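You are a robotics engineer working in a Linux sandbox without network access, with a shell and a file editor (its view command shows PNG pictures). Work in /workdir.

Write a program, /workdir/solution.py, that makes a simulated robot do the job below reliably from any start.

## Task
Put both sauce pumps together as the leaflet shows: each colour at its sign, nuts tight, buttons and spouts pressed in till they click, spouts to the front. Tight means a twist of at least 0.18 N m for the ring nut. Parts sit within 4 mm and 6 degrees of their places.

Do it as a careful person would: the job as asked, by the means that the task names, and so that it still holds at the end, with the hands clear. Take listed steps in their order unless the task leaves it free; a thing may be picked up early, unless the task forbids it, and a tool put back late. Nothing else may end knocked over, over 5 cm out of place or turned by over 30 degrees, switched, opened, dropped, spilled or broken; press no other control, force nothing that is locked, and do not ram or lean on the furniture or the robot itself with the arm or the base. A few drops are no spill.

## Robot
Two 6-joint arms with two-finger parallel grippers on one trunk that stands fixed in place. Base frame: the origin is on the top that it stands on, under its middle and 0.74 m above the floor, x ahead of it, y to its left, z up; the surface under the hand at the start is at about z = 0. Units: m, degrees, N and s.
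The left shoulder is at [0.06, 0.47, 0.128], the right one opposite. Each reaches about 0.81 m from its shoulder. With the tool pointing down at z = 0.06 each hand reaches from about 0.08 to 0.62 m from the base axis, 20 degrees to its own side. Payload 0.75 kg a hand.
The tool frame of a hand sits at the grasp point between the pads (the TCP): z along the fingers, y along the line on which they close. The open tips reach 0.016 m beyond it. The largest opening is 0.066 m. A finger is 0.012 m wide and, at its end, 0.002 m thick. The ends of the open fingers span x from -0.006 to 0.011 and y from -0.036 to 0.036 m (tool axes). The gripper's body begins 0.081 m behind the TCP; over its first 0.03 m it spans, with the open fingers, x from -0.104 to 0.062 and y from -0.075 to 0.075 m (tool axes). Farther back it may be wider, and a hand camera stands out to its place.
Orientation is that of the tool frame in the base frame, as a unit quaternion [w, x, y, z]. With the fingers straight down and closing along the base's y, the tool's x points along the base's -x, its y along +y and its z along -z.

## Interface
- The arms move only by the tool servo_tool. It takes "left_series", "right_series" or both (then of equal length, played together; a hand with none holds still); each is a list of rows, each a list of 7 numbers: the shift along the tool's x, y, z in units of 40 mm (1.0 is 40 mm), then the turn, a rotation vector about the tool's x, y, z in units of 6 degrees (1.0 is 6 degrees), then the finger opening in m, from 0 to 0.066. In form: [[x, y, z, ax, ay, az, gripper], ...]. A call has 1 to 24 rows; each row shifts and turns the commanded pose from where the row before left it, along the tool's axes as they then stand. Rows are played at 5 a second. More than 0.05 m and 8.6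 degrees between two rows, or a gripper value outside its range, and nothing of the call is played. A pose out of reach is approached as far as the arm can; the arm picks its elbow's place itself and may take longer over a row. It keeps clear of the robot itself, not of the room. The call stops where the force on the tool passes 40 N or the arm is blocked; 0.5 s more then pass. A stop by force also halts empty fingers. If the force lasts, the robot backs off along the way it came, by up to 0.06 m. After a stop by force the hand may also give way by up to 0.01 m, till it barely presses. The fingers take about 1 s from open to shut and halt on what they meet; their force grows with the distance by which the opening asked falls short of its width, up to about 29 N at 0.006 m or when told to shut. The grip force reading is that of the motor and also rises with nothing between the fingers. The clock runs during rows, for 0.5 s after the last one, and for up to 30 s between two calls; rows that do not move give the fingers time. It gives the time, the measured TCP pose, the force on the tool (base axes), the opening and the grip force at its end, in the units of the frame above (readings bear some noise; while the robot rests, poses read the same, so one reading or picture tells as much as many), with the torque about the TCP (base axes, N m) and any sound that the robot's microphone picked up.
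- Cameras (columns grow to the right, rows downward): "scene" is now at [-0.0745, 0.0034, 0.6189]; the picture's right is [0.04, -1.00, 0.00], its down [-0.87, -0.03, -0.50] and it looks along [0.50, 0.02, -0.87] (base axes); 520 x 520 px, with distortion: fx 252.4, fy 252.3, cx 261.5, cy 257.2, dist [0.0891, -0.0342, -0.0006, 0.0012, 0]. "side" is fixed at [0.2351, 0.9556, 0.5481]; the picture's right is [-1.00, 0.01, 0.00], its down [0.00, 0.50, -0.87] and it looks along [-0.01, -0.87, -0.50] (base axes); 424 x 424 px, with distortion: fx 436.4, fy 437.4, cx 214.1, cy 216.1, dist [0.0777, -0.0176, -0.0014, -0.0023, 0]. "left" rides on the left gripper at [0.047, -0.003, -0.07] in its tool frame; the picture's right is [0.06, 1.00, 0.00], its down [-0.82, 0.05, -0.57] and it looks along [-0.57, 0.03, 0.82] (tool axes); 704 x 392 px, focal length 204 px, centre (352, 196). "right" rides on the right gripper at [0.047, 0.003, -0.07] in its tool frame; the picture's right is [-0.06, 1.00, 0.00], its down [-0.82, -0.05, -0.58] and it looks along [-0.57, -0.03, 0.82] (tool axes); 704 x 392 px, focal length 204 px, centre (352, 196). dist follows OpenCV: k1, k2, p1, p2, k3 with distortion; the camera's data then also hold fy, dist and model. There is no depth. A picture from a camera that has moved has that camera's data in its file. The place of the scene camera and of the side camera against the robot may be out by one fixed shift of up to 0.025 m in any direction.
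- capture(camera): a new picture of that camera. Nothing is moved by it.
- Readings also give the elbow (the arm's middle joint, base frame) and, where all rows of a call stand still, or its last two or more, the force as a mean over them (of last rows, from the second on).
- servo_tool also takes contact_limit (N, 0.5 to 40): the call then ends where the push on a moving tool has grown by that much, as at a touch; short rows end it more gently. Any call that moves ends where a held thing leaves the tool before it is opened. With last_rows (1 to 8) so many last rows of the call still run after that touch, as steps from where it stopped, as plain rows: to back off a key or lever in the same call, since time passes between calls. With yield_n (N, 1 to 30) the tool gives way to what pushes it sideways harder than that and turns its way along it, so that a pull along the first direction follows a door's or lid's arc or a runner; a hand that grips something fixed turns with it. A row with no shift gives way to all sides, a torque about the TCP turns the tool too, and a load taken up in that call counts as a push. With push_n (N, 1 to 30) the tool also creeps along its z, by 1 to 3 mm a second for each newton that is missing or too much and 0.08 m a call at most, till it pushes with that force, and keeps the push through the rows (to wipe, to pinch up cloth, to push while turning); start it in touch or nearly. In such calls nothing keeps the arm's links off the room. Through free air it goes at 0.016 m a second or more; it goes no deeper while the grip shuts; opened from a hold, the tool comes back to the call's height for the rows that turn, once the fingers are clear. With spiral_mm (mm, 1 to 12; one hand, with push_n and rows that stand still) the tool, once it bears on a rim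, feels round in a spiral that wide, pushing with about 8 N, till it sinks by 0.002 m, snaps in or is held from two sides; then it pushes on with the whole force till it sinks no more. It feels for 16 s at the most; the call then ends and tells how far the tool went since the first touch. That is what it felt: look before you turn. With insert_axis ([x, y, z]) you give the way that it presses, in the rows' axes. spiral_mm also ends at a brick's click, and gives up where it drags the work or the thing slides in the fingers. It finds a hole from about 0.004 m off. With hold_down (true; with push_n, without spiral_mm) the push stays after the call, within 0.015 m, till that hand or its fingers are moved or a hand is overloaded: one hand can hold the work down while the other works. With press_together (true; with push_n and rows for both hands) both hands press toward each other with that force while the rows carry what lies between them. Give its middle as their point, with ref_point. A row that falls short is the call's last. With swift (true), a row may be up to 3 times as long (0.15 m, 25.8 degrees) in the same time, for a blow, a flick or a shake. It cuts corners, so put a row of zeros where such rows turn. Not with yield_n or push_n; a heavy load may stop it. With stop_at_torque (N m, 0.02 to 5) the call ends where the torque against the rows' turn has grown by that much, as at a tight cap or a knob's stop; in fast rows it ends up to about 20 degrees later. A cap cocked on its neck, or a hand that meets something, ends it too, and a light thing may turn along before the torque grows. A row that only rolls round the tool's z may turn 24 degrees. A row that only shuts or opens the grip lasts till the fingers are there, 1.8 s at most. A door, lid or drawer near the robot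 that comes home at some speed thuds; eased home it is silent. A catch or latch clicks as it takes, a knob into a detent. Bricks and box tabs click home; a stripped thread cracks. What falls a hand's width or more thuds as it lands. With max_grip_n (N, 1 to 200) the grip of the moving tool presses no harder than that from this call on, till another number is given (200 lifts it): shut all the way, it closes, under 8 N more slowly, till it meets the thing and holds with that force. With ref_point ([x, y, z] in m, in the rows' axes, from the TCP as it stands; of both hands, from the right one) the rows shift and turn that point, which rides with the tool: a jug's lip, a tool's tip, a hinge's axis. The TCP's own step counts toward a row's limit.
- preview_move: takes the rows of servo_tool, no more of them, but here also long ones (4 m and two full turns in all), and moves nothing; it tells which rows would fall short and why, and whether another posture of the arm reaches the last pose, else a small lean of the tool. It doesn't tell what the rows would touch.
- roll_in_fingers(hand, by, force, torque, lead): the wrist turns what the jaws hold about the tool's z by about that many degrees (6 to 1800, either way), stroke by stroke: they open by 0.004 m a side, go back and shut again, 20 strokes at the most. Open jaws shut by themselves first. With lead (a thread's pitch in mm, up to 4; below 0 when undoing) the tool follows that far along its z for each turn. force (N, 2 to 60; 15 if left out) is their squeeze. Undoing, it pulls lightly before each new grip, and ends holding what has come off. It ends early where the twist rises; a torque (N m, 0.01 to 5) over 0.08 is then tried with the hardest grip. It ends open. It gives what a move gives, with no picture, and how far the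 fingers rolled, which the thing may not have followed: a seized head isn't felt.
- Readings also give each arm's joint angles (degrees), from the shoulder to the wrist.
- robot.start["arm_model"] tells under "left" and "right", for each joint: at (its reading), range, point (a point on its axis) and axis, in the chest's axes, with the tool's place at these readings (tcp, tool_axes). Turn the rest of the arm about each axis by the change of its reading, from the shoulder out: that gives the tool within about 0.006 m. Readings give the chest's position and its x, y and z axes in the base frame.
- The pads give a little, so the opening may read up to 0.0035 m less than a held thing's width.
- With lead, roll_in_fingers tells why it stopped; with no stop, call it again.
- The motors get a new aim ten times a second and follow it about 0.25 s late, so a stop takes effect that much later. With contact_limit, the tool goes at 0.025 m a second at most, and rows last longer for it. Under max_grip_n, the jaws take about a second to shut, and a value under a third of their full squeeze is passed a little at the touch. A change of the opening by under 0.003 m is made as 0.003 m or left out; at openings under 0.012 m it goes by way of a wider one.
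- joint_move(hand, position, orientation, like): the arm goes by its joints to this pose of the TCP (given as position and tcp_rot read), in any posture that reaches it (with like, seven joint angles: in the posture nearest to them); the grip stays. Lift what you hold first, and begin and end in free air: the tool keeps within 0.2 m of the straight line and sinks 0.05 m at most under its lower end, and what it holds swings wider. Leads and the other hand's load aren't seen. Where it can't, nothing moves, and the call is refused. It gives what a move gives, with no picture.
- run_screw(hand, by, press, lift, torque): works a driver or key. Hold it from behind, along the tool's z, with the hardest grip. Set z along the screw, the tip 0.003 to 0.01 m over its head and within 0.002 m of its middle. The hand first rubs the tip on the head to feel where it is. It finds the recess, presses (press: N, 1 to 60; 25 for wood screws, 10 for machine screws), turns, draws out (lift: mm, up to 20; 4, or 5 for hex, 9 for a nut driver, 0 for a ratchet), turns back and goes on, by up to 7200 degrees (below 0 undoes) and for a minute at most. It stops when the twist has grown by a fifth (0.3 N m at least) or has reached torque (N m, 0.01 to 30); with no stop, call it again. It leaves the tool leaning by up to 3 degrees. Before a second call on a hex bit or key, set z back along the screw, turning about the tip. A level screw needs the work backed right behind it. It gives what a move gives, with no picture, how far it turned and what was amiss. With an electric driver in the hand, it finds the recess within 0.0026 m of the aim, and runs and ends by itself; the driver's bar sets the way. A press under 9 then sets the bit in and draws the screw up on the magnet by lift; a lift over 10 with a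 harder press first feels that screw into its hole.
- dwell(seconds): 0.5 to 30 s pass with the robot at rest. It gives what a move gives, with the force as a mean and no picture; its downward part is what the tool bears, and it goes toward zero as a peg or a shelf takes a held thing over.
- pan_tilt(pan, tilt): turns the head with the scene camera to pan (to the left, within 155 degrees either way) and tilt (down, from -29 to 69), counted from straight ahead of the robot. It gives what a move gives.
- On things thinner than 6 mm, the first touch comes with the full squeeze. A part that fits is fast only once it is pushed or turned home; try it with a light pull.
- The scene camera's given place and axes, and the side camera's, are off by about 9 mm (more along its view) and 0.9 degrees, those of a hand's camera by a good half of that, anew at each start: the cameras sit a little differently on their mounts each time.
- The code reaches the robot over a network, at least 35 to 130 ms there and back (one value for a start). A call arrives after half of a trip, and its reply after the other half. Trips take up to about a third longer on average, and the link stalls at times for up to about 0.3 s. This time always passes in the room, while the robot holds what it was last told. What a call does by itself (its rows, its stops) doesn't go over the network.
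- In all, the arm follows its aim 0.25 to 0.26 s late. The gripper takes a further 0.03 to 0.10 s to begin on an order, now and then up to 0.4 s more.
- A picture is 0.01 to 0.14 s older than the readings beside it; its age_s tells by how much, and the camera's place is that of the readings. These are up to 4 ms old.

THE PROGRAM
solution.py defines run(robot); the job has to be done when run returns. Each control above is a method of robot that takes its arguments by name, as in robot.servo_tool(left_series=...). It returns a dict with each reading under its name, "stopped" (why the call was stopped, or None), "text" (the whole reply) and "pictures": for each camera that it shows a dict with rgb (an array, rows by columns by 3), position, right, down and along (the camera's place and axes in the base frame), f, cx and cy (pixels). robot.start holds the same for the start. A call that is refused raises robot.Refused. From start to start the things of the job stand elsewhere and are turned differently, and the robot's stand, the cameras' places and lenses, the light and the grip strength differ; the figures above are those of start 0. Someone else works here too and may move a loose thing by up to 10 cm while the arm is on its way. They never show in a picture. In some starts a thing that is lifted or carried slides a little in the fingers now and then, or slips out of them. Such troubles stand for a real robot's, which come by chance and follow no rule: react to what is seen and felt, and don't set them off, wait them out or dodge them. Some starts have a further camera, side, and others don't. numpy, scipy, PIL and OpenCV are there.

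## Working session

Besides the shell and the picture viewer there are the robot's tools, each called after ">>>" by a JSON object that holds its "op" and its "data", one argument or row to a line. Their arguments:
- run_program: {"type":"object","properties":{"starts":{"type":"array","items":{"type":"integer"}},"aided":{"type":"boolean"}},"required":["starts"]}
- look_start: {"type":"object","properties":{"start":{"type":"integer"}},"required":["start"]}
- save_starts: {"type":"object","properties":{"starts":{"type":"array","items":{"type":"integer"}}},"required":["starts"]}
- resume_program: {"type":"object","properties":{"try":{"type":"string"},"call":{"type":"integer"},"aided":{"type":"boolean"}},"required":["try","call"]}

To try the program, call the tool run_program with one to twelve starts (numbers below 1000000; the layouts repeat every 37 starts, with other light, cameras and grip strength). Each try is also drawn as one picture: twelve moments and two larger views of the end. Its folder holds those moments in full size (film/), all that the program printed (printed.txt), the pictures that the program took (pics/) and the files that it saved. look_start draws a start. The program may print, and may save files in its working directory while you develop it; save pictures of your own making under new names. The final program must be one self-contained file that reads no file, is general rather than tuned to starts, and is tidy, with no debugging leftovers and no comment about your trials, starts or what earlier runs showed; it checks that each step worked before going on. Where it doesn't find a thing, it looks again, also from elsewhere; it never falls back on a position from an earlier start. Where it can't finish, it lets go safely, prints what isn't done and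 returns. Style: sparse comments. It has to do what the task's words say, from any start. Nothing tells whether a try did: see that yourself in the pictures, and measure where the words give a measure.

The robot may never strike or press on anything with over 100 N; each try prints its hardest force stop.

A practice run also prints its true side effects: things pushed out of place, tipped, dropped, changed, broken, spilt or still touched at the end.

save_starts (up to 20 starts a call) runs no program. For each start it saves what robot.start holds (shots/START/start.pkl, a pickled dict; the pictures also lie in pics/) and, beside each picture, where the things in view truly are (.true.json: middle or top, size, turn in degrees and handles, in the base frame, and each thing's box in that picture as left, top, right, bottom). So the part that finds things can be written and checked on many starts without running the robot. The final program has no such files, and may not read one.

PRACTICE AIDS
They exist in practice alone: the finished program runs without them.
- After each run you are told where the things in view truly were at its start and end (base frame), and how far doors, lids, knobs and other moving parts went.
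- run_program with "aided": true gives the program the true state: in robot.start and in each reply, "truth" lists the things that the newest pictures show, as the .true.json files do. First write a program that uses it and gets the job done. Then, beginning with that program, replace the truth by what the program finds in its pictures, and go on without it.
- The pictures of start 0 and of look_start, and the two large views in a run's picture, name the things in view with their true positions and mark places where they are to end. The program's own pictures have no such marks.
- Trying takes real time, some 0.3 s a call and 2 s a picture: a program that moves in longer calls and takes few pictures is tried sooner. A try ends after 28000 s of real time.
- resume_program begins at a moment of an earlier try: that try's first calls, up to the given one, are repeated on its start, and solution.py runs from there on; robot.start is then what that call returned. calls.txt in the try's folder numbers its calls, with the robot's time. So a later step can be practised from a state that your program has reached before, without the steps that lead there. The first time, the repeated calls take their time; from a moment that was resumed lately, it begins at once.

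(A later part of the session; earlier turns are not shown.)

```bash
cd /workdir && cat w/off.py w/t2.py w/t3.py w/t_slide.py w/t_plan2.py w/t_room.py w/t_find.py; ls runs; df -h . | tail -1; free -m
```

```text
# offline helpers: exec(open('w/off.py').read())
import glob,os,pickle,time,json,sys
for _f in sorted(glob.glob('/workdir/src/*.py')): exec(compile(open(_f).read(),_f,'exec'))
np.set_printoptions(precision=2,suppress=True,linewidth=200)
sys.path.insert(0,'/workdir/w')
from mont import mont
def load(run,lazy=False):
    if not os.path.isdir(run): run=sorted(glob.glob('/workdir/runs/'+run))[-1]
    D=pickle.load(open(run+'/log.pkl','rb'))
    files=[f for f in glob.glob(run+'/pics/*.png') if not os.path.basename(f).startswith('000_') and ('left' in f[-10:] or 'right' in f[-10:])]
    files.sort(key=lambda f:int(os.path.basename(f).split('_')[0]))
    files=files[len(files)-len(D['views']):]
    V=[]
    for f,d in zip(files,D['views']):
        v=View.__new__(View);v.__dict__.update(d);v.file=f
        if not lazy: v.rgb=cv2.imread(f)[:,:,::-1].copy()
        V.append(v)
        if not lazy and not hasattr(v,'free'):
            if not hasattr(v,'hand') or getattr(v,'tag','')=='grip': v.other=getattr(v,'hand',None);v.hand=forward(v.side,v.q)[:2];C,R=v.C,v.R;v.C,v.R=v.told;v.free=v.free_mask(8);v.C,v.R=C,R
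            else: v.free=v.free_mask(2)
    D['run']=run
    return D,V
def draw(v,pts,s=1,im=None,col=(0,255,0),line=False):
    if im is None: im=cv2.resize(v.rgb[:,:,::-1],None,fx=s,fy=s,interpolation=cv2.INTER_CUBIC)
    uv=(v.project(np.asarray(pts).reshape(-1,3))+0.5)*s-0.5
    for u in uv:
        if abs(u).max()<1e4: cv2.circle(im,(int(u[0]*8),int(u[1]*8)),6,col,-1,cv2.LINE_AA,3)
    return im
def truth0(s): 
    T={}
    for c in('scene','left','right','side'):
        for t in json.load(open(f'/workdir/shots/{s%37}/pics/000_{c}.true.json'))['things']: T[(t['name'],tuple(t['centre']))]=t
    return list(T.values())
def samp(im,uv):
    uv=uv.astype(np.float32);return cv2.remap(im,uv[...,0].reshape(len(uv),-1),uv[...,1].reshape(len(uv),-1),cv2.INTER_CUBIC,borderMode=cv2.BORDER_REPLICATE)
def fitcirc(VV,c,r,half=None,rng=(5,3,2,1.5,1.5),sign=0,fix=None,verbose=True):
    """half: 'near'/'far' to use only part; sign: +1 brighter outside"""
    x=np.r_[c,r].astype(float);a=np.linspace(0,2*np.pi,72,endpoint=False);e=np.c_[np.cos(a),np.sin(a),0*a]
    for k in rng:
        obs=[]
        for v in VV:
            if not hasattr(v,'fl'): v.fl=cv2.GaussianBlur(v.rgb.astype(np.float32),(0,0),0.6)
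            P=x[:3]+x[3]*e;u=v.project(P);t=unit(v.project(P+1e-4*np.c_[-e[:,1],e[:,0],0*a])-u);n=np.c_[t[:,1],-t[:,0]]
            n*=np.sign(((v.project(P+1e-4*e)-u)*n).sum(1))[:,None]
            s=np.arange(-k-.5,k+.6,0.25);pr=samp(v.fl,u[:,None]+s[None,:,None]*n[:,None])
            g=pr[:,4:]-pr[:,:-4];s=s[2:-2]
            g=norm(g,axis=2) if sign==0 else sign*g.sum(2)
            j=g.argmax(1);ok=(j>0)&(j<len(s)-1)&(g.max(1)>4)&(u[:,1]>3)&(u[:,1]<170)&(u[:,0]>3)&(u[:,0]<700)
            d=(e*unit(v.C-P)).sum(1)
            if half=='near': ok&=d>0.1
            if half=='far': ok&=d<-0.1
            obs.append((v,e[ok],u[ok]+s[j[ok],None]*n[ok],n[ok]))
        def res(y):
            return np.r_[np.concatenate([((v.project(y[:3]+y[3]*ee)-u)*n).sum(1) for v,ee,u,n in obs]),[] if fix is None else [(y[i]-val)*1e5 for i,val in fix.items()]]
        o=least_squares(res,x,loss='cauchy',f_scale=0.4,x_scale=1e-3);x=o.x
    if verbose: print('c',x[:3]*1000,'D %.2f'%(x[3]*2000),'n',len(o.fun),'mad %.2f'%np.median(abs(o.fun)))
    return x
def circ(c,r,n=48):
    a=np.linspace(0,2*np.pi,n,endpoint=False);return np.array(c)+r*np.c_[np.cos(a),np.sin(a),0*a]
def crop(v,p,pts=None,s=4,w=352,h=352,flip=True,cols=None):
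    u=v.project(np.array(p,float));k=-s if flip else s
    M=np.array([[k,0,w/2-k*u[0]],[0,k,h/2-k*u[1]]]);im=cv2.warpAffine(np.ascontiguousarray(v.rgb[:,:,::-1]),M,(w,h),flags=cv2.INTER_CUBIC)
    if pts is not None:
        for q in v.project(np.asarray(pts).reshape(-1,3))@M[:,:2].T+M[:,2]:
            if abs(q).max()<1e4: cv2.circle(im,(int(q[0]*8),int(q[1]*8)),7,(0,255,0),-1,cv2.LINE_AA,3)
    return im
def ortho(v,z,x0,x1,y0,y1,res=0.001,A=np.eye(3),c=np.zeros(3)):
    X,Y=np.meshgrid(np.arange(x0,x1,res),np.arange(y1,y0,-res));P=np.dstack([X,Y,0*X])@A.T+np.r_[c[:2],z]
    u=v.project(P).astype(np.float32);return cv2.remap(np.ascontiguousarray(v.rgb[:,:,::-1]),u[...,0],u[...,1],cv2.INTER_LINEAR)
def loadba(run):
    D,V=load(run);E,CR=pickle.load(open(D['run']+'/ba.pkl','rb'));D['E2']=E
    for v,(C,R) in zip(V,CR): v.C,v.R=C,R
    return D,V
def rzmap(VV,c,rmax,z0,z1,res=0.00025):
    rs=np.arange(0.001,rmax,res);zs=np.arange(z1,z0,-res);a=np.linspace(0,2*np.pi,48,endpoint=False);e=np.c_[np.cos(a),np.sin(a),0*a]
    S=np.zeros((len(zs),len(rs)));N=S*0+1e-9
    for v in VV:
        g=cv2.GaussianBlur(np.sqrt(v.rgb.astype(np.float32)),(0,0),0.6)
        gx,gy=cv2.Sobel(g,-1,1,0,ksize=1),cv2.Sobel(g,-1,0,1,ksize=1)
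        for ee in e:
            P=np.r_[c[:2],0]+rs[None,:,None]*ee+zs[:,None,None]*UP
            u=v.project(P);t=unit(v.project(P+1e-4*np.cross(UP,ee))-u);u=u.astype(np.float32)
            X,Y=(cv2.remap(k,u[...,0],u[...,1],cv2.INTER_CUBIC) for k in (gx,gy))
            n=norm(X*t[...,1:]-Y*t[...,:1],axis=2);al=norm(X*t[...,:1]+Y*t[...,1:],axis=2)
            ok=(u[...,1]>2)&(u[...,1]<150)
            S+=ok*np.sqrt(np.maximum(n-2*al,0));N+=ok
    return S/N,rs,zs
def showrz(S,rs,zs,zref=0,k=3):
    pk=(S==ndimage.maximum_filter(S,7))&(S>0.45*S.max());o=sorted([(round(S[i,j],2),round(rs[j]*1000,1),round((zs[i]-zref)*1000,1)) for i,j in zip(*np.nonzero(pk))])[::-1][:12]
    print(' '.join(f'(r{r} z{z} {s})' for s,r,z in o))
    im=cv2.applyColorMap((S/S.max()*255).astype(np.uint8),cv2.COLORMAP_INFERNO);im=cv2.resize(im,None,fx=k,fy=k)
    res=rs[1]-rs[0]
    for r in range(5,int(rs[-1]*1000),5): cv2.putText(im,str(r),(int((r/1000-rs[0])/res*k)-6,12),0,.4,(255,255,255));cv2.line(im,(int((r/1000-rs[0])/res*k),0),(int((r/1000-rs[0])/res*k),5000),(90,90,90))
    for z in range(-50,200,10):
        y=int((zs[0]-zref-z/1000)/res*k);cv2.line(im,(0,y),(5000,y),(90,90,90));cv2.putText(im,str(z),(0,y),0,.4,(255,255,255))
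    return im
def vplane(v,c,d,s0,s1,z0,z1,k=5,grid=True):
    S,Z=np.meshgrid(np.arange(s0,s1,1/k),np.arange(z1,z0,-1/k));P=np.array(c)+S[...,None]*np.array(d)/1000+Z[...,None]*UP/1000
    u=v.project(P).astype(np.float32);im=cv2.remap(np.ascontiguousarray(v.rgb[:,:,::-1]),u[...,0],u[...,1],cv2.INTER_CUBIC)
    if grid:
      for s in range(-200,200,10):
        for z in range(-200,200,10): cv2.circle(im,(int((s-s0)*k),int((z1-z)*k)),2 if s==0 or z==0 else 1,(0,255,0),-1)
    return im

def loadcal(run):
    D,V=load(run);f=D['run']+'/cal.pkl'
    if not os.path.exists(f):
        S=[v for v in V if not hasattr(v,'tag')][:34]
        for v in S: v.place(np.zeros(15))
        pickle.dump(calibrate(S,match_features(S)),open(f,'wb'))
    D['E'],D['X']=pickle.load(open(f,'rb'))
    for v in V: v.place(D['E'][v.side])
    D['start']=int(D['run'].split('start')[-1]);return D,V
def restore(run,n=None):
    d=sorted(glob.glob('/workdir/runs/*'+run))[-1];fs=sorted(glob.glob(d+'/state*.pkl'),key=lambda f:int(f.split('state')[-1][:-4]))
    f=fs[-1] if n is None else f'{d}/state{n}.pkl'
    src=open('/workdir/w/dev.py').read();exec(src[src.index('def dev_restore'):],globals())
    class RB: start=None
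    D=pickle.load(open(d+'/log.pkl','rb'));n=int(f.split('state')[-1][:-4])-D.get('base',0);RB.start=[c[2] for c in D['calls'][:n] if 'clock' in c[2]][-1]
    job=Job(RB);dev_restore(job,pickle.load(open(f,'rb')));job.D=D;return job
def dbg(*a): print(*a)
def show(*a,**k): pass
def dev_truth(*a): pass
exec(open('w/off.py').read())
def heldviews(runs,name):
    for run in runs:
        D,V=load(run,lazy=True);first=None
        for v in V[34:]:
            if not v.held or name not in v.held[0]: first=None;continue
            first=first or v.held;v.rgb=cv2.imread(v.file)[:,:,::-1].copy();v.free=v.free_mask(2);K=KINDS[first[0]]
            v.at_grasp=first is v.held
            yield v,Thing(K.shape,first[1],first[2],K).carried_to(*v.hand)
            v.__dict__.pop('maps',0)
if __name__=='__main__':
  ims=[]
  for i,(v,t) in enumerate(heldviews(['022_start0','022_start6','022_start1'],'spring')):
    if i%4!=3 and i not in(0,): continue
    a=crop(v,t.at([0,0,.035]),t.edges(v,[])[0],s=2,w=230,h=260);rgb=v.rgb;v.rgb=np.dstack([np.uint8(np.clip(v.maps['texture']/256*45,0,255))]*3)
    ims.append(np.hstack([a,crop(v,t.at([0,0,.035]),None,s=2,w=230,h=260)]));v.rgb=rgb
  mont(ims,'w/a.png',3,1)
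exec(open('w/t2.py').read().split("if __name__")[0])
for name in sys.argv[1].split(','):
  for v,t in heldviews(sys.argv[2:],name):
    p,R=v.hand;pad=p+R@PAD
    if v.at_grasp:
        g=polished(t,v,[],STANDING,pivot=pad);base=g.seen_from(p,R);print();print(v.call,name,'grasp',(g.p-t.p)@R*1000,'%.2f'%g.score,end=' ');n=0;continue
    n+=1
    if n>3: continue
    t=base.carried_to(p,R);o=[]
    for up in (0,.005,.011):
        g,slid=in_fingers(t.carried_to(up*UP,np.eye(3)),v,pad,R[:,1]);e=(g.p-t.p)@R*1000;o.append('%s%.1f,%.1f'%('*'*slid,e[0],e[2]))
    print('|',' '.join(o),'%.2f'%g.score,end=' ')
exec(open('w/off.py').read())
NM={'barrel':'pump barrel','ball':'valve ball','spring':'pump spring','nut':'ring nut','red button':'red pump button','yellow button':'yellow pump button'}
def true_of(v):
    T=v.truth;T=T['things'] if isinstance(T,dict) else T
    K=KINDS[v.held[0]];c=[.035,0,.0365] if K.name=='spout' else [0,0,(K.shape.height+K.shape.bottom)/2];e=v.held[1]+v.held[2]@c
    C=[(t,(np.array(t['centre'])-v.hand[0])@v.hand[1]) for t in T or [] if t['name']==NM.get(K.name,K.name)]
    if not C: return None
    t,x=min(C,key=lambda c:norm(c[1]-e));return t,x,e
if __name__=='__main__':
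  for run in sys.argv[1:]:
    D,V=load(run,lazy=True);prev=None
    for v in V[34:]:
        if not v.held: prev=None;continue
        if prev is None: print();print(v.call,v.held[0][-6:],end=': ');prev=1
        r=true_of(v)
        if r: print('%.0f,%.0f,%.0f t%d'%(*(r[1]*1000),r[0]['tilt']),end=' | ')
exec(open('/workdir/w/t_plan.py').read().split("if __name__")[0])
def dbg(*a): L.append(' '.join(map(str,a)))
class RB: start=None
Arm.q=property(lambda s:REST)
for s in (map(int,sys.argv[1].split(',')) if ',' in sys.argv[1] else range(*map(int,sys.argv[1].split(':')))):
    job=Job(RB);job.room=rm=fake_room(s);o=[];t0=time.time()
    for sort in ORDER:
      for n in range(6):
        L=[]
        if all(sort in p for p in job.pumps.values()): break
        try: thing,p,R,arm,seat=job.plan(sort)
        except Exception as e: o.append(f'{sort} FAIL {e!r} {L}');[job.pumps[c].setdefault(sort,Thing(KINDS['red plunger'].shape,job.seat('plunger',c).home,np.eye(3),KINDS['red plunger'])) for c in job.pumps];break
        h=thing.seen_from(p,R);rm.loose.remove(thing);c,R2=puts(arm,h,seat,job.blocks(arm));t=Thing(thing.shape,seat.home,R2@h.R if sort!='ball' else np.eye(3),thing.kind)
        cost=float(L[-1].split()[3])
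        o.append('%s%s%s%s(%d>%d)%.0f'%('' if seat.colour else '*',sort[:3],'' if upright(thing) or sort=='ball' else '_',arm.name[0].upper(),between(R[:,2],-UP)*np.sign(-R[2,0]),between(R2[:,2],-UP)*np.sign(-R2[2,0]),cost))
        if seat.colour: job.pumps[seat.colour][sort]=t;rm.fitted.append(t)
        else: rm.loose.append(t)
    print(s,' '.join(o),'%.0fs'%(time.time()-t0),flush=True)
exec(open('/workdir/w/t_find.py').read().split("def test")[0])
def topview(rm,k=500):
    P=grid(np.arange(0.8,-0.1,-1/k),np.arange(0.75,-0.85,-1/k),[0])[:,:,0];im=np.zeros(P.shape[:2]+(3,),np.uint8)
    m,c=finish_map(rm.views,'wood',P+UP*.004,[rm.stand]);im[...,1]=m*120
    B=rm.blocks()
    for ch,z in((2,0.011),(0,0.07)):
        g=np.ones(P.shape[:2])
        for b in B:
            n=b.distance(P[::8,::8]+UP*z)<0.03;n=cv2.resize(np.uint8(n),P.shape[1::-1],interpolation=0)>0;g[n]=np.minimum(g[n],b.distance(P[n]+UP*z))
        im[...,ch]=(g<0)*200
    return im
if __name__=='__main__':
  ims=[]
  for r in sys.argv[1].split(','):
    D,V=loadcal(('007' if r in('0','28') else '009')+'_start'+r);V=[v for v in V if not hasattr(v,'tag')];T=truth0(D['start']);t0=time.time()
    rm=Room(V,D['X']);t1=time.time()-t0;ts=[t for t in T if t['name']=='sauce stand'][0];off=rm.stand.p-np.r_[ts['centre'][:2],.1257]
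    o=[]
    for k in WANTED:
        tt=[t for t in T if t['name']==NM[k]];F=[f for f in rm.loose if f.kind.name==k];Dd=[f for f in rm.doubts if f.kind.name==k]
        w=['%d#%d'%(f.score*100,f.rank)+('' if min(norm(mid(f)-t['centre']-off) for t in tt)<0.009 else 'WRONG') for f in F]
        w+=['MISS']*rm.missing(KINDS[k])
        if Dd: f=max(Dd,key=lambda f:f.score);w.append(('x' if min(norm(mid(f)-t['centre']-off) for t in tt)>0.009 else 'ok')+'%d'%(f.score*100))
        if k in('barrel','spout','spring','ball') or 'WRONG' in ''.join(w) or 'MISS' in w: o.append(k+' '+' '.join(w))
    print(r,'%.0fs'%t1,len(rm.trays),'walls %.2f %.2f'%(rm.walls[0].middle[0]-2,rm.walls[1].middle[1]+2),' | '.join(o),flush=True)
    ims.append(topview(rm,280));rm.views=[];pickle.dump(rm.__dict__,open(D['run']+'/room.pkl','wb')) if 0 else 0
  mont(ims,sys.argv[2],3,1)
exec(open('/workdir/w/off.py').read())
NM={'barrel':'pump barrel','ball':'valve ball','spring':'pump spring','nut':'ring nut','spout':'spout','red plunger':'red plunger','yellow plunger':'yellow plunger','red button':'red pump button','yellow button':'yellow pump button'}
OUT={}
def mid(t):
    c=t.shape.cloud
    return t.at([0.035,0,0.0365] if t.kind.name=='spout' else [0,0,(t.shape.height+t.shape.bottom)/2])
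def test(run,kinds):
    D,V=loadcal(run);V=[v for v in V if not hasattr(v,'tag')];T=truth0(D['start'])
    t0=time.time();st=find_stand(V);ts=[t for t in T if t['name']=='sauce stand'][0]
    off=st.p-np.r_[ts['centre'][:2],.1257]
    0 and print('==',run,'stand',off*1000,'yaw %.1f'%((deg(np.arctan2(st.R[1,0],st.R[0,0]))-ts['yaw']+90)%180-90),'tilt %.2f'%between(st.R[:,2],UP),'%.1fs'%(time.time()-t0))
    for k in kinds:
        K=KINDS[k];tt=[t for t in T if t['name']==NM[k]];t0=time.time()
        F=search(K,V,[st],(0.02,0.62,-0.66,0.66),st.p[2]-.1257)
        if any(t['tilt']>45 for t in tt) and K.may_lie: F=sorted(F+search(K,V,[st],(0.02,0.62,-0.66,0.66),st.p[2]-.1257,True),key=lambda t:-t.score)
        o=[];seen=set();bad=0
        for f in F:
            d=[(mid(f)-t['centre']-off)*1000 for t in tt];i=int(np.argmin([norm(x) for x in d]));mk=' '.join('%.2f'%m for m in getattr(f,'marks',[0,0])[:2])
            if norm(d[i])<16:
                if i not in seen: o.append('%d#%d(%d,%d,%d)'%(f.score*100,f.rank,*np.round(d[i]))+('t%.0f'%between(f.R[:,2],UP) if f.R[2,2]<.998 else ''))
                seen.add(i)
            elif bad<1: o.append('X%d'%(f.score*100));bad+=1
        OUT.setdefault(k,[]).append(str(D['start'])+': '+('MISS ' if len(seen)<len(tt) else '')+' '.join(o))
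if __name__=='__main__':
    for r in sys.argv[1].replace('all','0,2,4,5,8,14,15,19,21,26,28,29,31,34').split(','): test(('007' if r in('0','28') else '009')+'_start'+r,sys.argv[2].split(',') if len(sys.argv)>2 else KINDS)
    for k,o in OUT.items(): print('==',k,' | '.join(o))
002_start1
004_start0
005_start0
005_start1
006_start0
007_start0
007_start28
008_start0
009_start14
009_start15
009_start19
009_start2
009_start21
009_start26
009_start29
009_start31
009_start34
009_start4
009_start5
009_start8
010_start0
010_start5
011_start5
012_start5
013_start5
014_start5
015_start5
016_start5
017_start5
018_start5
019_start5
020_start5
021_start0
021_start1
021_start5
022_start0
022_start1
022_start3
022_start5
022_start6
022_start9
/dev/vda        252G  2.5G   79G   4% /
               total        used        free      shared  buff/cache   available
Mem:            3984         344        3643          13         219        3640
Swap:              0           0           0
```

View /workdir/start0/pics/000_scene.png

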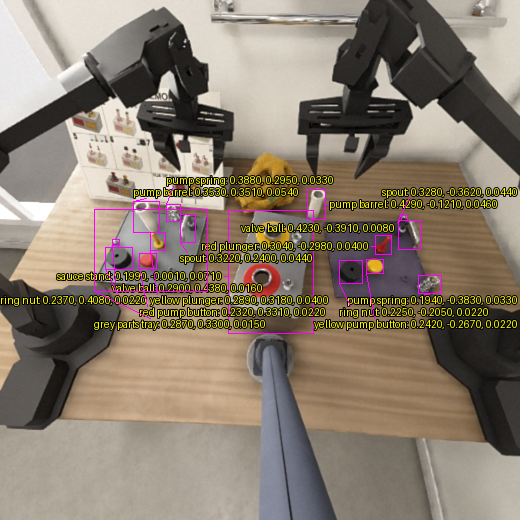

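```bash
cd /workdir && cut -c1-170 runs/022_start0/dbg.txt | grep -v "   T " | head -230; ls runs/022_start0
```

```text
[74] STATE 74
[74] STEP barrel yellow 0.6 [0.6, 0.6, 0.4, 0.6]
[74] take right barrel tilt 8 [ 0.42 -0.12 -0.  ] 
[76]   relocate [-0.06 -0.48  0.03] score 0.35
[80]   miss [-0.06  0.3  -0.07] width 36.6
[83]   in hand [-0.31  0.53  0.05] [ 0.17 -0.18 -0.04] score [0.51 0.51 0.36 0.36 0.32] width 36.6
[85]   in hand [-0.56 -0.16  3.73] [-0.04  0.6   0.01] score [0.46 0.46 0.41 0.4  0.33] width 36.6
[87]   in hand [0.41 0.14 0.32] [ 0.02  0.05 -0.01] score [0.47 0.47 0.42 0.38 0.32] width 36.6
[87]   stand moved [ 0.46  0.07 -0.49] score 0.71
[88]   hone [-0.19 -0.52 -1.72] lean 0.1
[89]   in hand [ 0.12 -0.46 -0.22] [ 0.08  0.07 -0.02] score [0.47 0.47 0.42 0.38 0.3 ] width 36.6
[91]   in hand [ 0.41  0.36 -0.05] [-0.08  0.67  0.02] score [0.49 0.49 0.41 0.35 0.35] width 36.6
[91]   sunk [-0.11 -0.25 -7.98] [-1.6 -6.8 -5.9]
[92]   down [ 0.35  0.83 -0.3 ] [ 6.5 15.5  4.8]
[95]   stand moved [-0.12  0.31 -0.16] score 0.73
[95]   seated barrel [0.46 0.5  0.52 0.53 0.52 0.5  0.48]
[95] STEP barrel red 0.4 [0.4]
[95] take left barrel tilt 1 [0.35 0.35 0.01] 
[98]   relocate [-0.13 -0.28  0.36] score 0.41
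[102]   miss [-0.08  0.04  0.45] width 36.6
[105]   in hand [ 0.73 -0.82  2.97] [ 0.06  0.96 -0.  ] score [0.49 0.49 0.4  0.27 0.33] width 36.6
[107]   in hand [ 0.7   0.91 -0.17] [-0.04  0.54 -0.  ] score [0.47 0.48 0.39 0.4  0.41] width 36.6
[107]   stand moved [-0.28  0.88  0.21] score 0.66
[113]   hone [ 0.24  0.04 -0.06] lean 0.3
[114]   in hand [-1.11 -0.04  0.15] [-0.05 -0.63  0.  ] score [0.51 0.51 0.46 0.41 0.44] width 36.6
[116]   in hand [ 3.3  -0.24 -0.39] [ 0.17  2.1  -0.01] score [0.52 0.5  0.47 0.38 0.38] width 36.6
[116]   sunk [ -0.6    1.57 -11.09] [-1.1  9.2 -7.6]
[117]   down [-0.47  0.85  0.57] [0.6 1.5 1.7]
[120]   stand moved [-0.29  0.01  0.39] score 0.64
[120]   seated barrel [0.53 0.54 0.54 0.53 0.5  0.47 0.44]
[120] STATE 120
[120] STEP ball yellow 2.1 [1.5, 1.5, 2.1, 2.1]
[120] take left ball tilt 8 [0.29 0.44 0.02] 
[122]   relocate [-0.42 -0.13  0.  ] score 0.40
[126]   miss [-0.04  0.08  0.27] width 14.1
[129]   ball in hand 0.33 width 14.1
[131]   ball in hand 0.26 width 14.1
[131]   stand moved [-0.11  0.39  0.22] score 0.63
[132]   hone [ 0.07  0.54 -1.47] lean 8.0
[133]   ball in hand 0.29 width 14.1
[134]   EXTRA {'heard': 'thud'}
[137]   stand moved [ 0.03 -0.08  0.16] score 0.65
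[137]   seated ball [0.03]
[137] STEP ball red 1.5 [1.5]
[137] take right ball tilt 0 [ 0.42 -0.39  0.01] 
[140]   relocate [-1.1  -1.29  0.01] score 0.48
[146]   miss [-1.   -0.41 -0.09] width 14.1
[149]   ball in hand 0.40 width 14.1
[152]   ball in hand 0.04 width 14.1
[152]   stand moved [ 0.74 -1.07 -0.8 ] score 0.62
[154]   hone [-0.21  0.1   1.05] lean 0.7
[155]   ball in hand 0.14 width 14.1
[156]   EXTRA {'heard': 'thud'}
[159]   stand moved [ 0.27 -0.44 -0.37] score 0.64
[159]   seated ball [0.05]
[159] STATE 159
[159] STEP spring yellow 1.7 [1.7, 1.7, 0.5, 0.5]
[159] take right spring tilt 16 [ 0.19 -0.38  0.01] 
[161]   relocate [ 0.34  0.11 -0.08] score 0.17
[165]   miss [ 0.64 -0.54  0.91] width 24.6
[168]   in hand [-1.15 -0.53  2.14] [ 0.35 -0.4   0.2 ] score [0.36] width 24.6
[170]   in hand [1.   0.34 1.67] [0.17 2.05 0.09] score [0.36] width 24.6
[170]   stand moved [-0.03 -0.28 -0.06] score 0.61
[174]   hone [-0.53 -0.22 -1.37] lean 0.4
[175]   in hand [ 0.74 -0.04  1.2 ] [0.24 1.15 0.12] score [0.36] width 24.6
[177]   in hand [0.99 0.36 0.01] [-0.06  1.25 -0.03] score [0.37] width 24.6
[177]   sunk [-0.14  2.56 -8.74] [ -5.9 -12.2  -9.8]
[178]   down [0.07 1.98 0.18] [ 9.  14.7  6.7]
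[182]   stand moved [-0.13  0.02 -0.19] score 0.60
[182]   seated spring [0. 0. 0. 0. 0. 0. 0.]
[182] STEP spring red 0.5 [0.5]
[182] take left spring tilt 1 [0.38 0.3  0.  ] 
[185]   relocate [-0.06 -0.46 -0.01] score 0.35
[189]   miss [0.63 0.19 0.56] width 24.6
[192]   in hand [-3.42 -0.04  3.64] [-0.02 -0.81 -0.  ] score [0.28] width 24.6
[194]   in hand [-0.45  0.67 -0.56] [-0.2  -0.96 -0.03] score [0.28] width 24.6
[194]   stand moved [-0.73  1.23  0.29] score 0.63
[196]   hone [0.05 0.14 1.6 ] lean 0.3
[197]   in hand [-0.74  0.    1.67] [0.08 0.48 0.  ] score [0.28] width 24.6
[199]   in hand [-0.19 -0.41  0.31] [ 0.26 -0.51  0.02] score [0.28] width 24.6
[199]   sunk [ -0.02  -1.86 -12.1 ] [ 0.   3.7 -3.8]
[200]   down [-0.06 -1.7  -0.54] [ 0.  -1.4 -1.1]
[204]   stand moved [0.06 0.19 0.61] score 0.65
[204]   seated spring [0. 0. 0. 0. 0. 0. 0.]
[204] STATE 204
[204] STEP plunger yellow 0.2 [0.2, 0.2]
[204] take left yellow plunger tilt 1 [0.28 0.32 0.01] 
[206]   relocate [-0.28 -0.01 -0.03] score 0.45
[210]   miss [0.29 0.07 1.51] width 8.7
[213]   in hand [-0.97 -0.01  0.  ] [-0.11 -1.47 -0.01] score [0.41 0.44 0.42 0.44 0.4 ] width 8.7
[215]   in hand [ 0.38 -0.27  1.64] [-0.21  1.29 -0.01] score [0.34 0.37 0.32 0.21 0.35] width 8.7
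[215]   stand moved [ 0.06 -0.02 -0.27] score 0.61
[218]   hone [0.09 0.02 1.86] lean 1.3
[219]   in hand [-0.37 -0.07 -0.54] [-0.31 -0.44 -0.01] score [0.42 0.42 0.42 0.37 0.38] width 8.7
[221]   in hand [ 0.67 -0.33 -0.49] [-0.09 -0.28 -0.  ] score [0.42 0.42 0.38 0.42 0.39] width 8.7
[221]   sunk [-0.01 -1.39 -1.38] [0.6 0.8 4.5]
[221]   BLOCKED
[224]   hone [ 0.39  0.34 -0.53] lean 2.9
[225]   in hand [ 0.05  0.23 -0.35] [0.03 0.25 0.  ] score [0.4  0.4  0.42 0.36 0.38] width 8.7
[227]   in hand [-0.02  0.09 -1.34] [-0.03 -1.   -0.  ] score [0.41 0.41 0.36 0.41 0.39] width 8.7
[227]   sunk [ 0.16 -0.82 -6.78] [ 1.2 -1.9  1.5]
[228]   down [-0.1  -1.3  -1.83] [  6.3 -12.8   6.3]
[231]   stand moved [ 0.16 -0.14 -0.12] score 0.63
[231]   seated plunger [0.38 0.38 0.39 0.39 0.39 0.38 0.37]
[231] STEP plunger red 0.2 [0.2]
[231] take right red plunger tilt 1 [ 0.3  -0.3   0.01] 
[234]   relocate [ 0.32 -0.36  0.04] score 0.42
[239]   miss [ 0.02 -1.04  0.51] width 8.7
[242]   in hand [-0.26  0.49 -0.08] [-0.08 -0.02  0.  ] score [0.39 0.42 0.37 0.35 0.42] width 8.7
[244]   in hand [-0.51 -0.38  0.33] [-0.01 -0.84 -0.  ] score [0.31 0.32 0.32 0.27 0.28] width 8.7
[244]   stand moved [ 0.54 -0.57 -0.39] score 0.65
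[248]   hone [ 0.36 -0.22 -2.84] lean 0.5
[249]   in hand [ 0.08 -0.05  0.71] [-0.03 -0.28 -0.  ] score [0.39 0.4  0.37 0.36 0.29] width 8.7
[251]   in hand [-0.41  0.72  0.24] [ 0.07 -0.25  0.01] score [0.36 0.34 0.31 0.29 0.36] width 8.7
[251]   sunk [-0.07  2.39 -2.88] [-0.3 -1.4  1.3]
[251]   BLOCKED
[254]   hone [ 0.07  0.2  -1.32] lean 0.6
[255]   in hand [ 0.17 -0.27  0.11] [ 0.14 -0.28  0.01] score [0.4  0.39 0.4  0.35 0.38] width 8.7
[257]   in hand [-0.12  0.13 -0.05] [ 0.1  -0.69  0.01] score [0.36 0.36 0.35 0.36 0.32] width 8.7
[257]   sunk [ 0.71  0.95 -4.64] [ 2.  12.3  7.2]
[258]   down [0.75 0.91 0.17] [0.8 5.6 0.6]
[261]   stand moved [-0.1  -0.22 -0.32] score 0.65
[261]   seated plunger [0.3  0.31 0.33 0.34 0.35 0.36 0.36]
[261] STATE 261
[261] STEP nut red 1.2 [1.2, 1.2, 0.5, 0.5]
[261] take left nut tilt 9 [0.23 0.41 0.01] 
[264]   relocate [-0.06 -0.93 -0.16] score 0.27
[274]   miss [ 0.47  1.09 -1.93] width 50.7
[277]   in hand [-0.6 -0.7  2.1] [ 0.2  -1.14  0.08] score [0.51 0.5  0.49 0.51 0.42] width 50.7
[279]   in hand [-0.45  0.32  1.4 ] [ 0.06 -0.95  0.03] score [0.5  0.5  0.49 0.5  0.41] width 50.7
[279]   stand moved [-0.91  1.23  0.51] score 0.59
[279]   rod moved [ 1.05 -0.51 -0.01] score 0.42
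[281]   hone [ 0.29  0.44 -0.62] lean 0.6
[282]   in hand [-0.33  0.15 -1.11] [-0.01 -0.31 -0.  ] score [0.51 0.51 0.52 0.41 0.39] width 50.7
[284]   in hand [ 0.12 -0.32  0.06] [0.12 0.36 0.05] score [0.5  0.5  0.51 0.36 0.48] width 50.7
[284]   sunk [-0.32 -2.03 -7.46] [-0.3  6.6 -2.4]
[285]   down [-0.41 -2.17 12.89] [-1.3  5.   6.1]
[288]   stand moved [ 0.54 -0.18  0.46] score 0.60
[288]   seated nut [0.51 0.5  0.49 0.47 0.45 0.44 0.43]
[288] STEP nut yellow 0.5 [0.5]
[288] take right nut tilt 0 [ 0.22 -0.2   0.01] 
[291]   relocate [ 0.24  0.61 -0.04] score 0.28
[294]   miss [ 0.43  0.31 -1.17] width 50.1
[297]   in hand [ 0.65 -0.19  1.6 ] [-0.06  1.    0.  ] score [0.45 0.45 0.42 0.44 0.23] width 50.1
[299]   in hand [-0.27  0.54  1.59] [-0.12 -0.06  0.  ] score [0.52 0.52 0.52 0.34 0.52] width 50.1
[299]   stand moved [ 0.14 -1.47 -0.32] score 0.54
[299]   rod moved [-0.6  -1.62 -0.02] score 0.47
[302]   hone [-0.31 -0.48 -0.61] lean 0.4
[303]   in hand [0.3  0.22 1.4 ] [-0.08 -0.33 -0.  ] score [0.51 0.51 0.45 0.37 0.51] width 50.1
[305]   in hand [-0.02 -0.04  0.16] [-0.04  0.34  0.  ] score [0.47 0.47 0.47 0.4  0.38] width 50.1
[305]   sunk [ 0.73  1.85 -9.9 ] [ 5.6 10.4  3.8]
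[306]   down [-0.28  0.96 -0.63] [ 5.7 14.2  4.6]
[309]   stand moved [0.12 0.75 0.04] score 0.49
[309]   seated nut [0.28 0.31 0.34 0.35 0.35 0.35 0.33]
[309] STATE 309
[312]   stand moved [-0.51  0.98  0.31] score 0.48
[314] tighten red left [ 0.5   0.19 -0.5 ] [79.92 19.14 75.44 -0.11 85.97 -0.06] [-50. 150.]
[317]   STOP servo_tool stopped in row 7 (left hand): the torque grew by the amount asked; the commanded pose is now the measured one
[317]   EXTRA {'stopped in row 7 (left hand)': 'the torque grew by the amount asked; the commanded pose is now the measured one'}
[317]   stroke 29 [-1.86 -2.87 27.4 ] [-0.26 -0.29  0.07] width 51.3
[319]     cinch -22.0 0.08
[320]     cinch -23.5 0.10
[321]     cinch -24.9 0.09
[322]     cinch -26.3 0.09
[323]     cinch -28.4 0.13
[324]     cinch -29.8 0.14
[325]     cinch -31.0 0.11
[326]     cinch -32.6 0.13
[327]     cinch -34.0 0.11
[328]     cinch -35.6 0.12
[329]     cinch -36.9 0.12
[330]     cinch -38.5 0.13
[336]   stroke 229 [-1.47  0.56 24.4 ] [ 0.46  0.21 -0.04] width 51.0
[342]   stroke 429 [-0.6   1.87 23.79] [ 0.45  0.24 -0.04] width 50.7
[348]   stroke 628 [-0.88  1.44 22.81] [ 0.49  0.13 -0.04] width 51.3
[354]   stroke 828 [-0.79  1.41 19.55] [ 0.31 -0.01 -0.03] width 51.6
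[360]   stroke 1028 [-1.74 -0.82 18.05] [ 0.4   0.01 -0.07] width 50.7
[366]   stroke 1227 [-1.02  0.92 16.48] [ 0.38  0.23 -0.03] width 51.3
[372]   stroke 1427 [-1.23  0.31 16.6 ] [ 0.47  0.04 -0.05] width 51.6
[378]   stroke 1627 [-1.27 -0.51 16.41] [ 0.36  0.19 -0.04] width 50.7
[384]   stroke 1826 [-1.53 -0.45 16.45] [ 0.4   0.02 -0.04] width 50.7
[387]   stand moved [0.12 0.21 0.45] score 0.53
[387]   tight [0.25 0.26 0.27 0.28 0.29 0.31 0.33]
[389]   stand moved [-0.15  0.18 -0.02] score 0.57
[392] tighten yellow left [-0.2   0.34  1.24] [67.23 31.09 56.58 -0.25 92.26 -0.09] [-150.  150.]
[395]   STOP servo_tool stopped in row 8 (left hand): the torque grew by the amount asked; the commanded pose is now the measured one
[395]   EXTRA {'stopped in row 8 (left hand)': 'the torque grew by the amount asked; the commanded pose is now the measured one'}
[395]   stroke 40 [10.61  3.04 27.7 ] [0.31 0.06 0.07] width 48.9
[397]     cinch -111.6 0.04
[398]     cinch -113.1 0.07
[399]     cinch -114.8 0.07
[400]     cinch -116.1 0.14
[401]     cinch -117.6 0.15
[402]     cinch -119.0 0.15
[403]     cinch -120.4 0.12
[404]     cinch -121.8 0.14
[405]     cinch -123.5 0.12
[406]     cinch -125.0 0.15
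[407]     cinch -126.4 0.10
[408]     cinch -127.8 0.14
[415]   stroke 339 [ 0.34 -0.81 24.23] [ 0.41  0.12 -0.09] width 51.0
[422]   stroke 638 [ 1.05  1.72 21.73] [ 0.4   0.32 -0.06] width 50.7
[429]   stroke 938 [ 1.08  1.6  19.34] [ 0.38  0.28 -0.1 ] width 50.7
[436]   stroke 1237 [ 1.06  1.94 18.4 ] [ 0.44  0.21 -0.02] width 50.7
[443]   stroke 1537 [ 0.94  1.7  17.14] [ 0.38  0.26 -0.05] width 50.7
[450]   stroke 1836 [ 1.42  2.12 17.66] [ 0.46  0.23 -0.06] width 51.0
[457]   stroke 2135 [ 1.02  1.08 18.03] [ 0.26  0.2  -0.05] width 51.0
[464]   stroke 2435 [ 1.21  1.09 17.86] [ 0.38  0.27 -0.08] width 50.7
[471]   stroke 2734 [ 1.33  1.33 18.1 ] [ 0.3   0.2  -0.07] width 50.7
[474]   stand moved [ 0.44 -0.26  0.49] score 0.54
[474]   tight [0.29 0.3  0.32 0.34 0.35 0.38 0.41]
[474] STATE 474
[474] STEP button red 0.4 [0.4, 0.4]
[474] take left red button tilt 1 [0.23 0.33 0.01] 
[477]   relocate [ 0.1   0.1  -0.11] score 0.48
[483]   miss [-0.28 -0.77  1.37] width 36.3
[486]   in hand [-0.67 -0.09 -0.06] [-0.16 -1.26 -0.01] score [0.47 0.47 0.47 0.34 0.38] width 36.3
[488]   in hand [ 0.57 -0.2  -0.47] [-0.19  0.84 -0.01] score [0.44 0.44 0.44 0.36 0.37] width 36.3
[488]   stand moved [-0.   -0.25 -0.37] score 0.49
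[488]   rod moved [-0.32  1.46 -0.  ] score 0.35
[490]   hone [0.25 0.22 2.58] lean 0.2
[491]   in hand [-0.91  0.64  0.35] [-0.24 -1.12 -0.02] score [0.46 0.46 0.47 0.33 0.38] width 36.3
[493]   in hand [ 0.13 -0.17 -0.14] [-0.23 -0.09 -0.02] score [0.47 0.47 0.47 0.48 0.37] width 36.3
[493]   sunk [ 0.55 -1.9  -8.57] [ 2.2 -7.3  2.3]
[494]   down [-0.8   0.43  1.54] [-0.8  3.4 -2. ]
[495]   press 0.006 175.2964450132434 [-0.2  0.3  7.9]
[496]   EXTRA {'heard': 'snap'}
[496]   press 0.01 173.99769413616937 [ 1.   2.9 12.2]
[500]   stand moved [ 0.22 -0.07 -0.13] score 0.51
[500]   seated button [0.42 0.44 0.47 0.48 0.49 0.48 0.46]
calls.txt
dbg.txt
film
film.png
log.pkl
pics
printed.txt
show000.jpg
show001.jpg
show002.jpg
show003.jpg
show004.jpg
show005.jpg
show006.jpg
show007.jpg
show008.jpg
show009.jpg
show010.jpg
show011.jpg
show012.jpg
show013.jpg
show014.jpg
show015.jpg
show016.jpg
show017.jpg
show018.jpg
show019.jpg
show020.jpg
show021.jpg
show022.jpg
show023.jpg
show024.jpg
show025.jpg
show026.jpg
show027.jpg
show028.jpg
show029.jpg
show030.jpg
show031.jpg
show032.jpg
show033.jpg
show034.jpg
show035.jpg
show036.jpg
show037.jpg
show038.jpg
show039.jpg
show040.jpg
show041.jpg
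show042.jpg
show043.jpg
show044.jpg
show045.jpg
show046.jpg
show047.jpg
show048.jpg
show049.jpg
show050.jpg
show051.jpg
show052.jpg
show053.jpg
show054.jpg
show055.jpg
show056.jpg
show057.jpg
show058.jpg
show059.jpg
show060.jpg
show061.jpg
show062.jpg
show063.jpg
show064.jpg
show065.jpg
show066.jpg
show067.jpg
show068.jpg
show069.jpg
show070.jpg
show071.jpg
show072.jpg
show073.jpg
show074.jpg
show075.jpg
show076.jpg
show077.jpg
show078.jpg
show079.jpg
show080.jpg
show081.jpg
show082.jpg
show083.jpg
show084.jpg
show085.jpg
show086.jpg
show087.jpg
show088.jpg
show089.jpg
show090.jpg
show091.jpg
show092.jpg
show093.jpg
show094.jpg
show095.jpg
show096.jpg
show097.jpg
show098.jpg
show099.jpg
show100.jpg
show101.jpg
show102.jpg
show103.jpg
show104.jpg
show105.jpg
show106.jpg
show107.jpg
show108.jpg
show109.jpg
show110.jpg
show111.jpg
show112.jpg
show113.jpg
show114.jpg
show115.jpg
show116.jpg
show117.jpg
show118.jpg
show119.jpg
show120.jpg
show121.jpg
show122.jpg
show123.jpg
show124.jpg
show125.jpg
show126.jpg
show127.jpg
show128.jpg
show129.jpg
show130.jpg
show131.jpg
show132.jpg
solution.py
state120.pkl
state159.pkl
state204.pkl
state261.pkl
state309.pkl
state474.pkl
state528.pkl
state600.pkl
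state74.pkl
```

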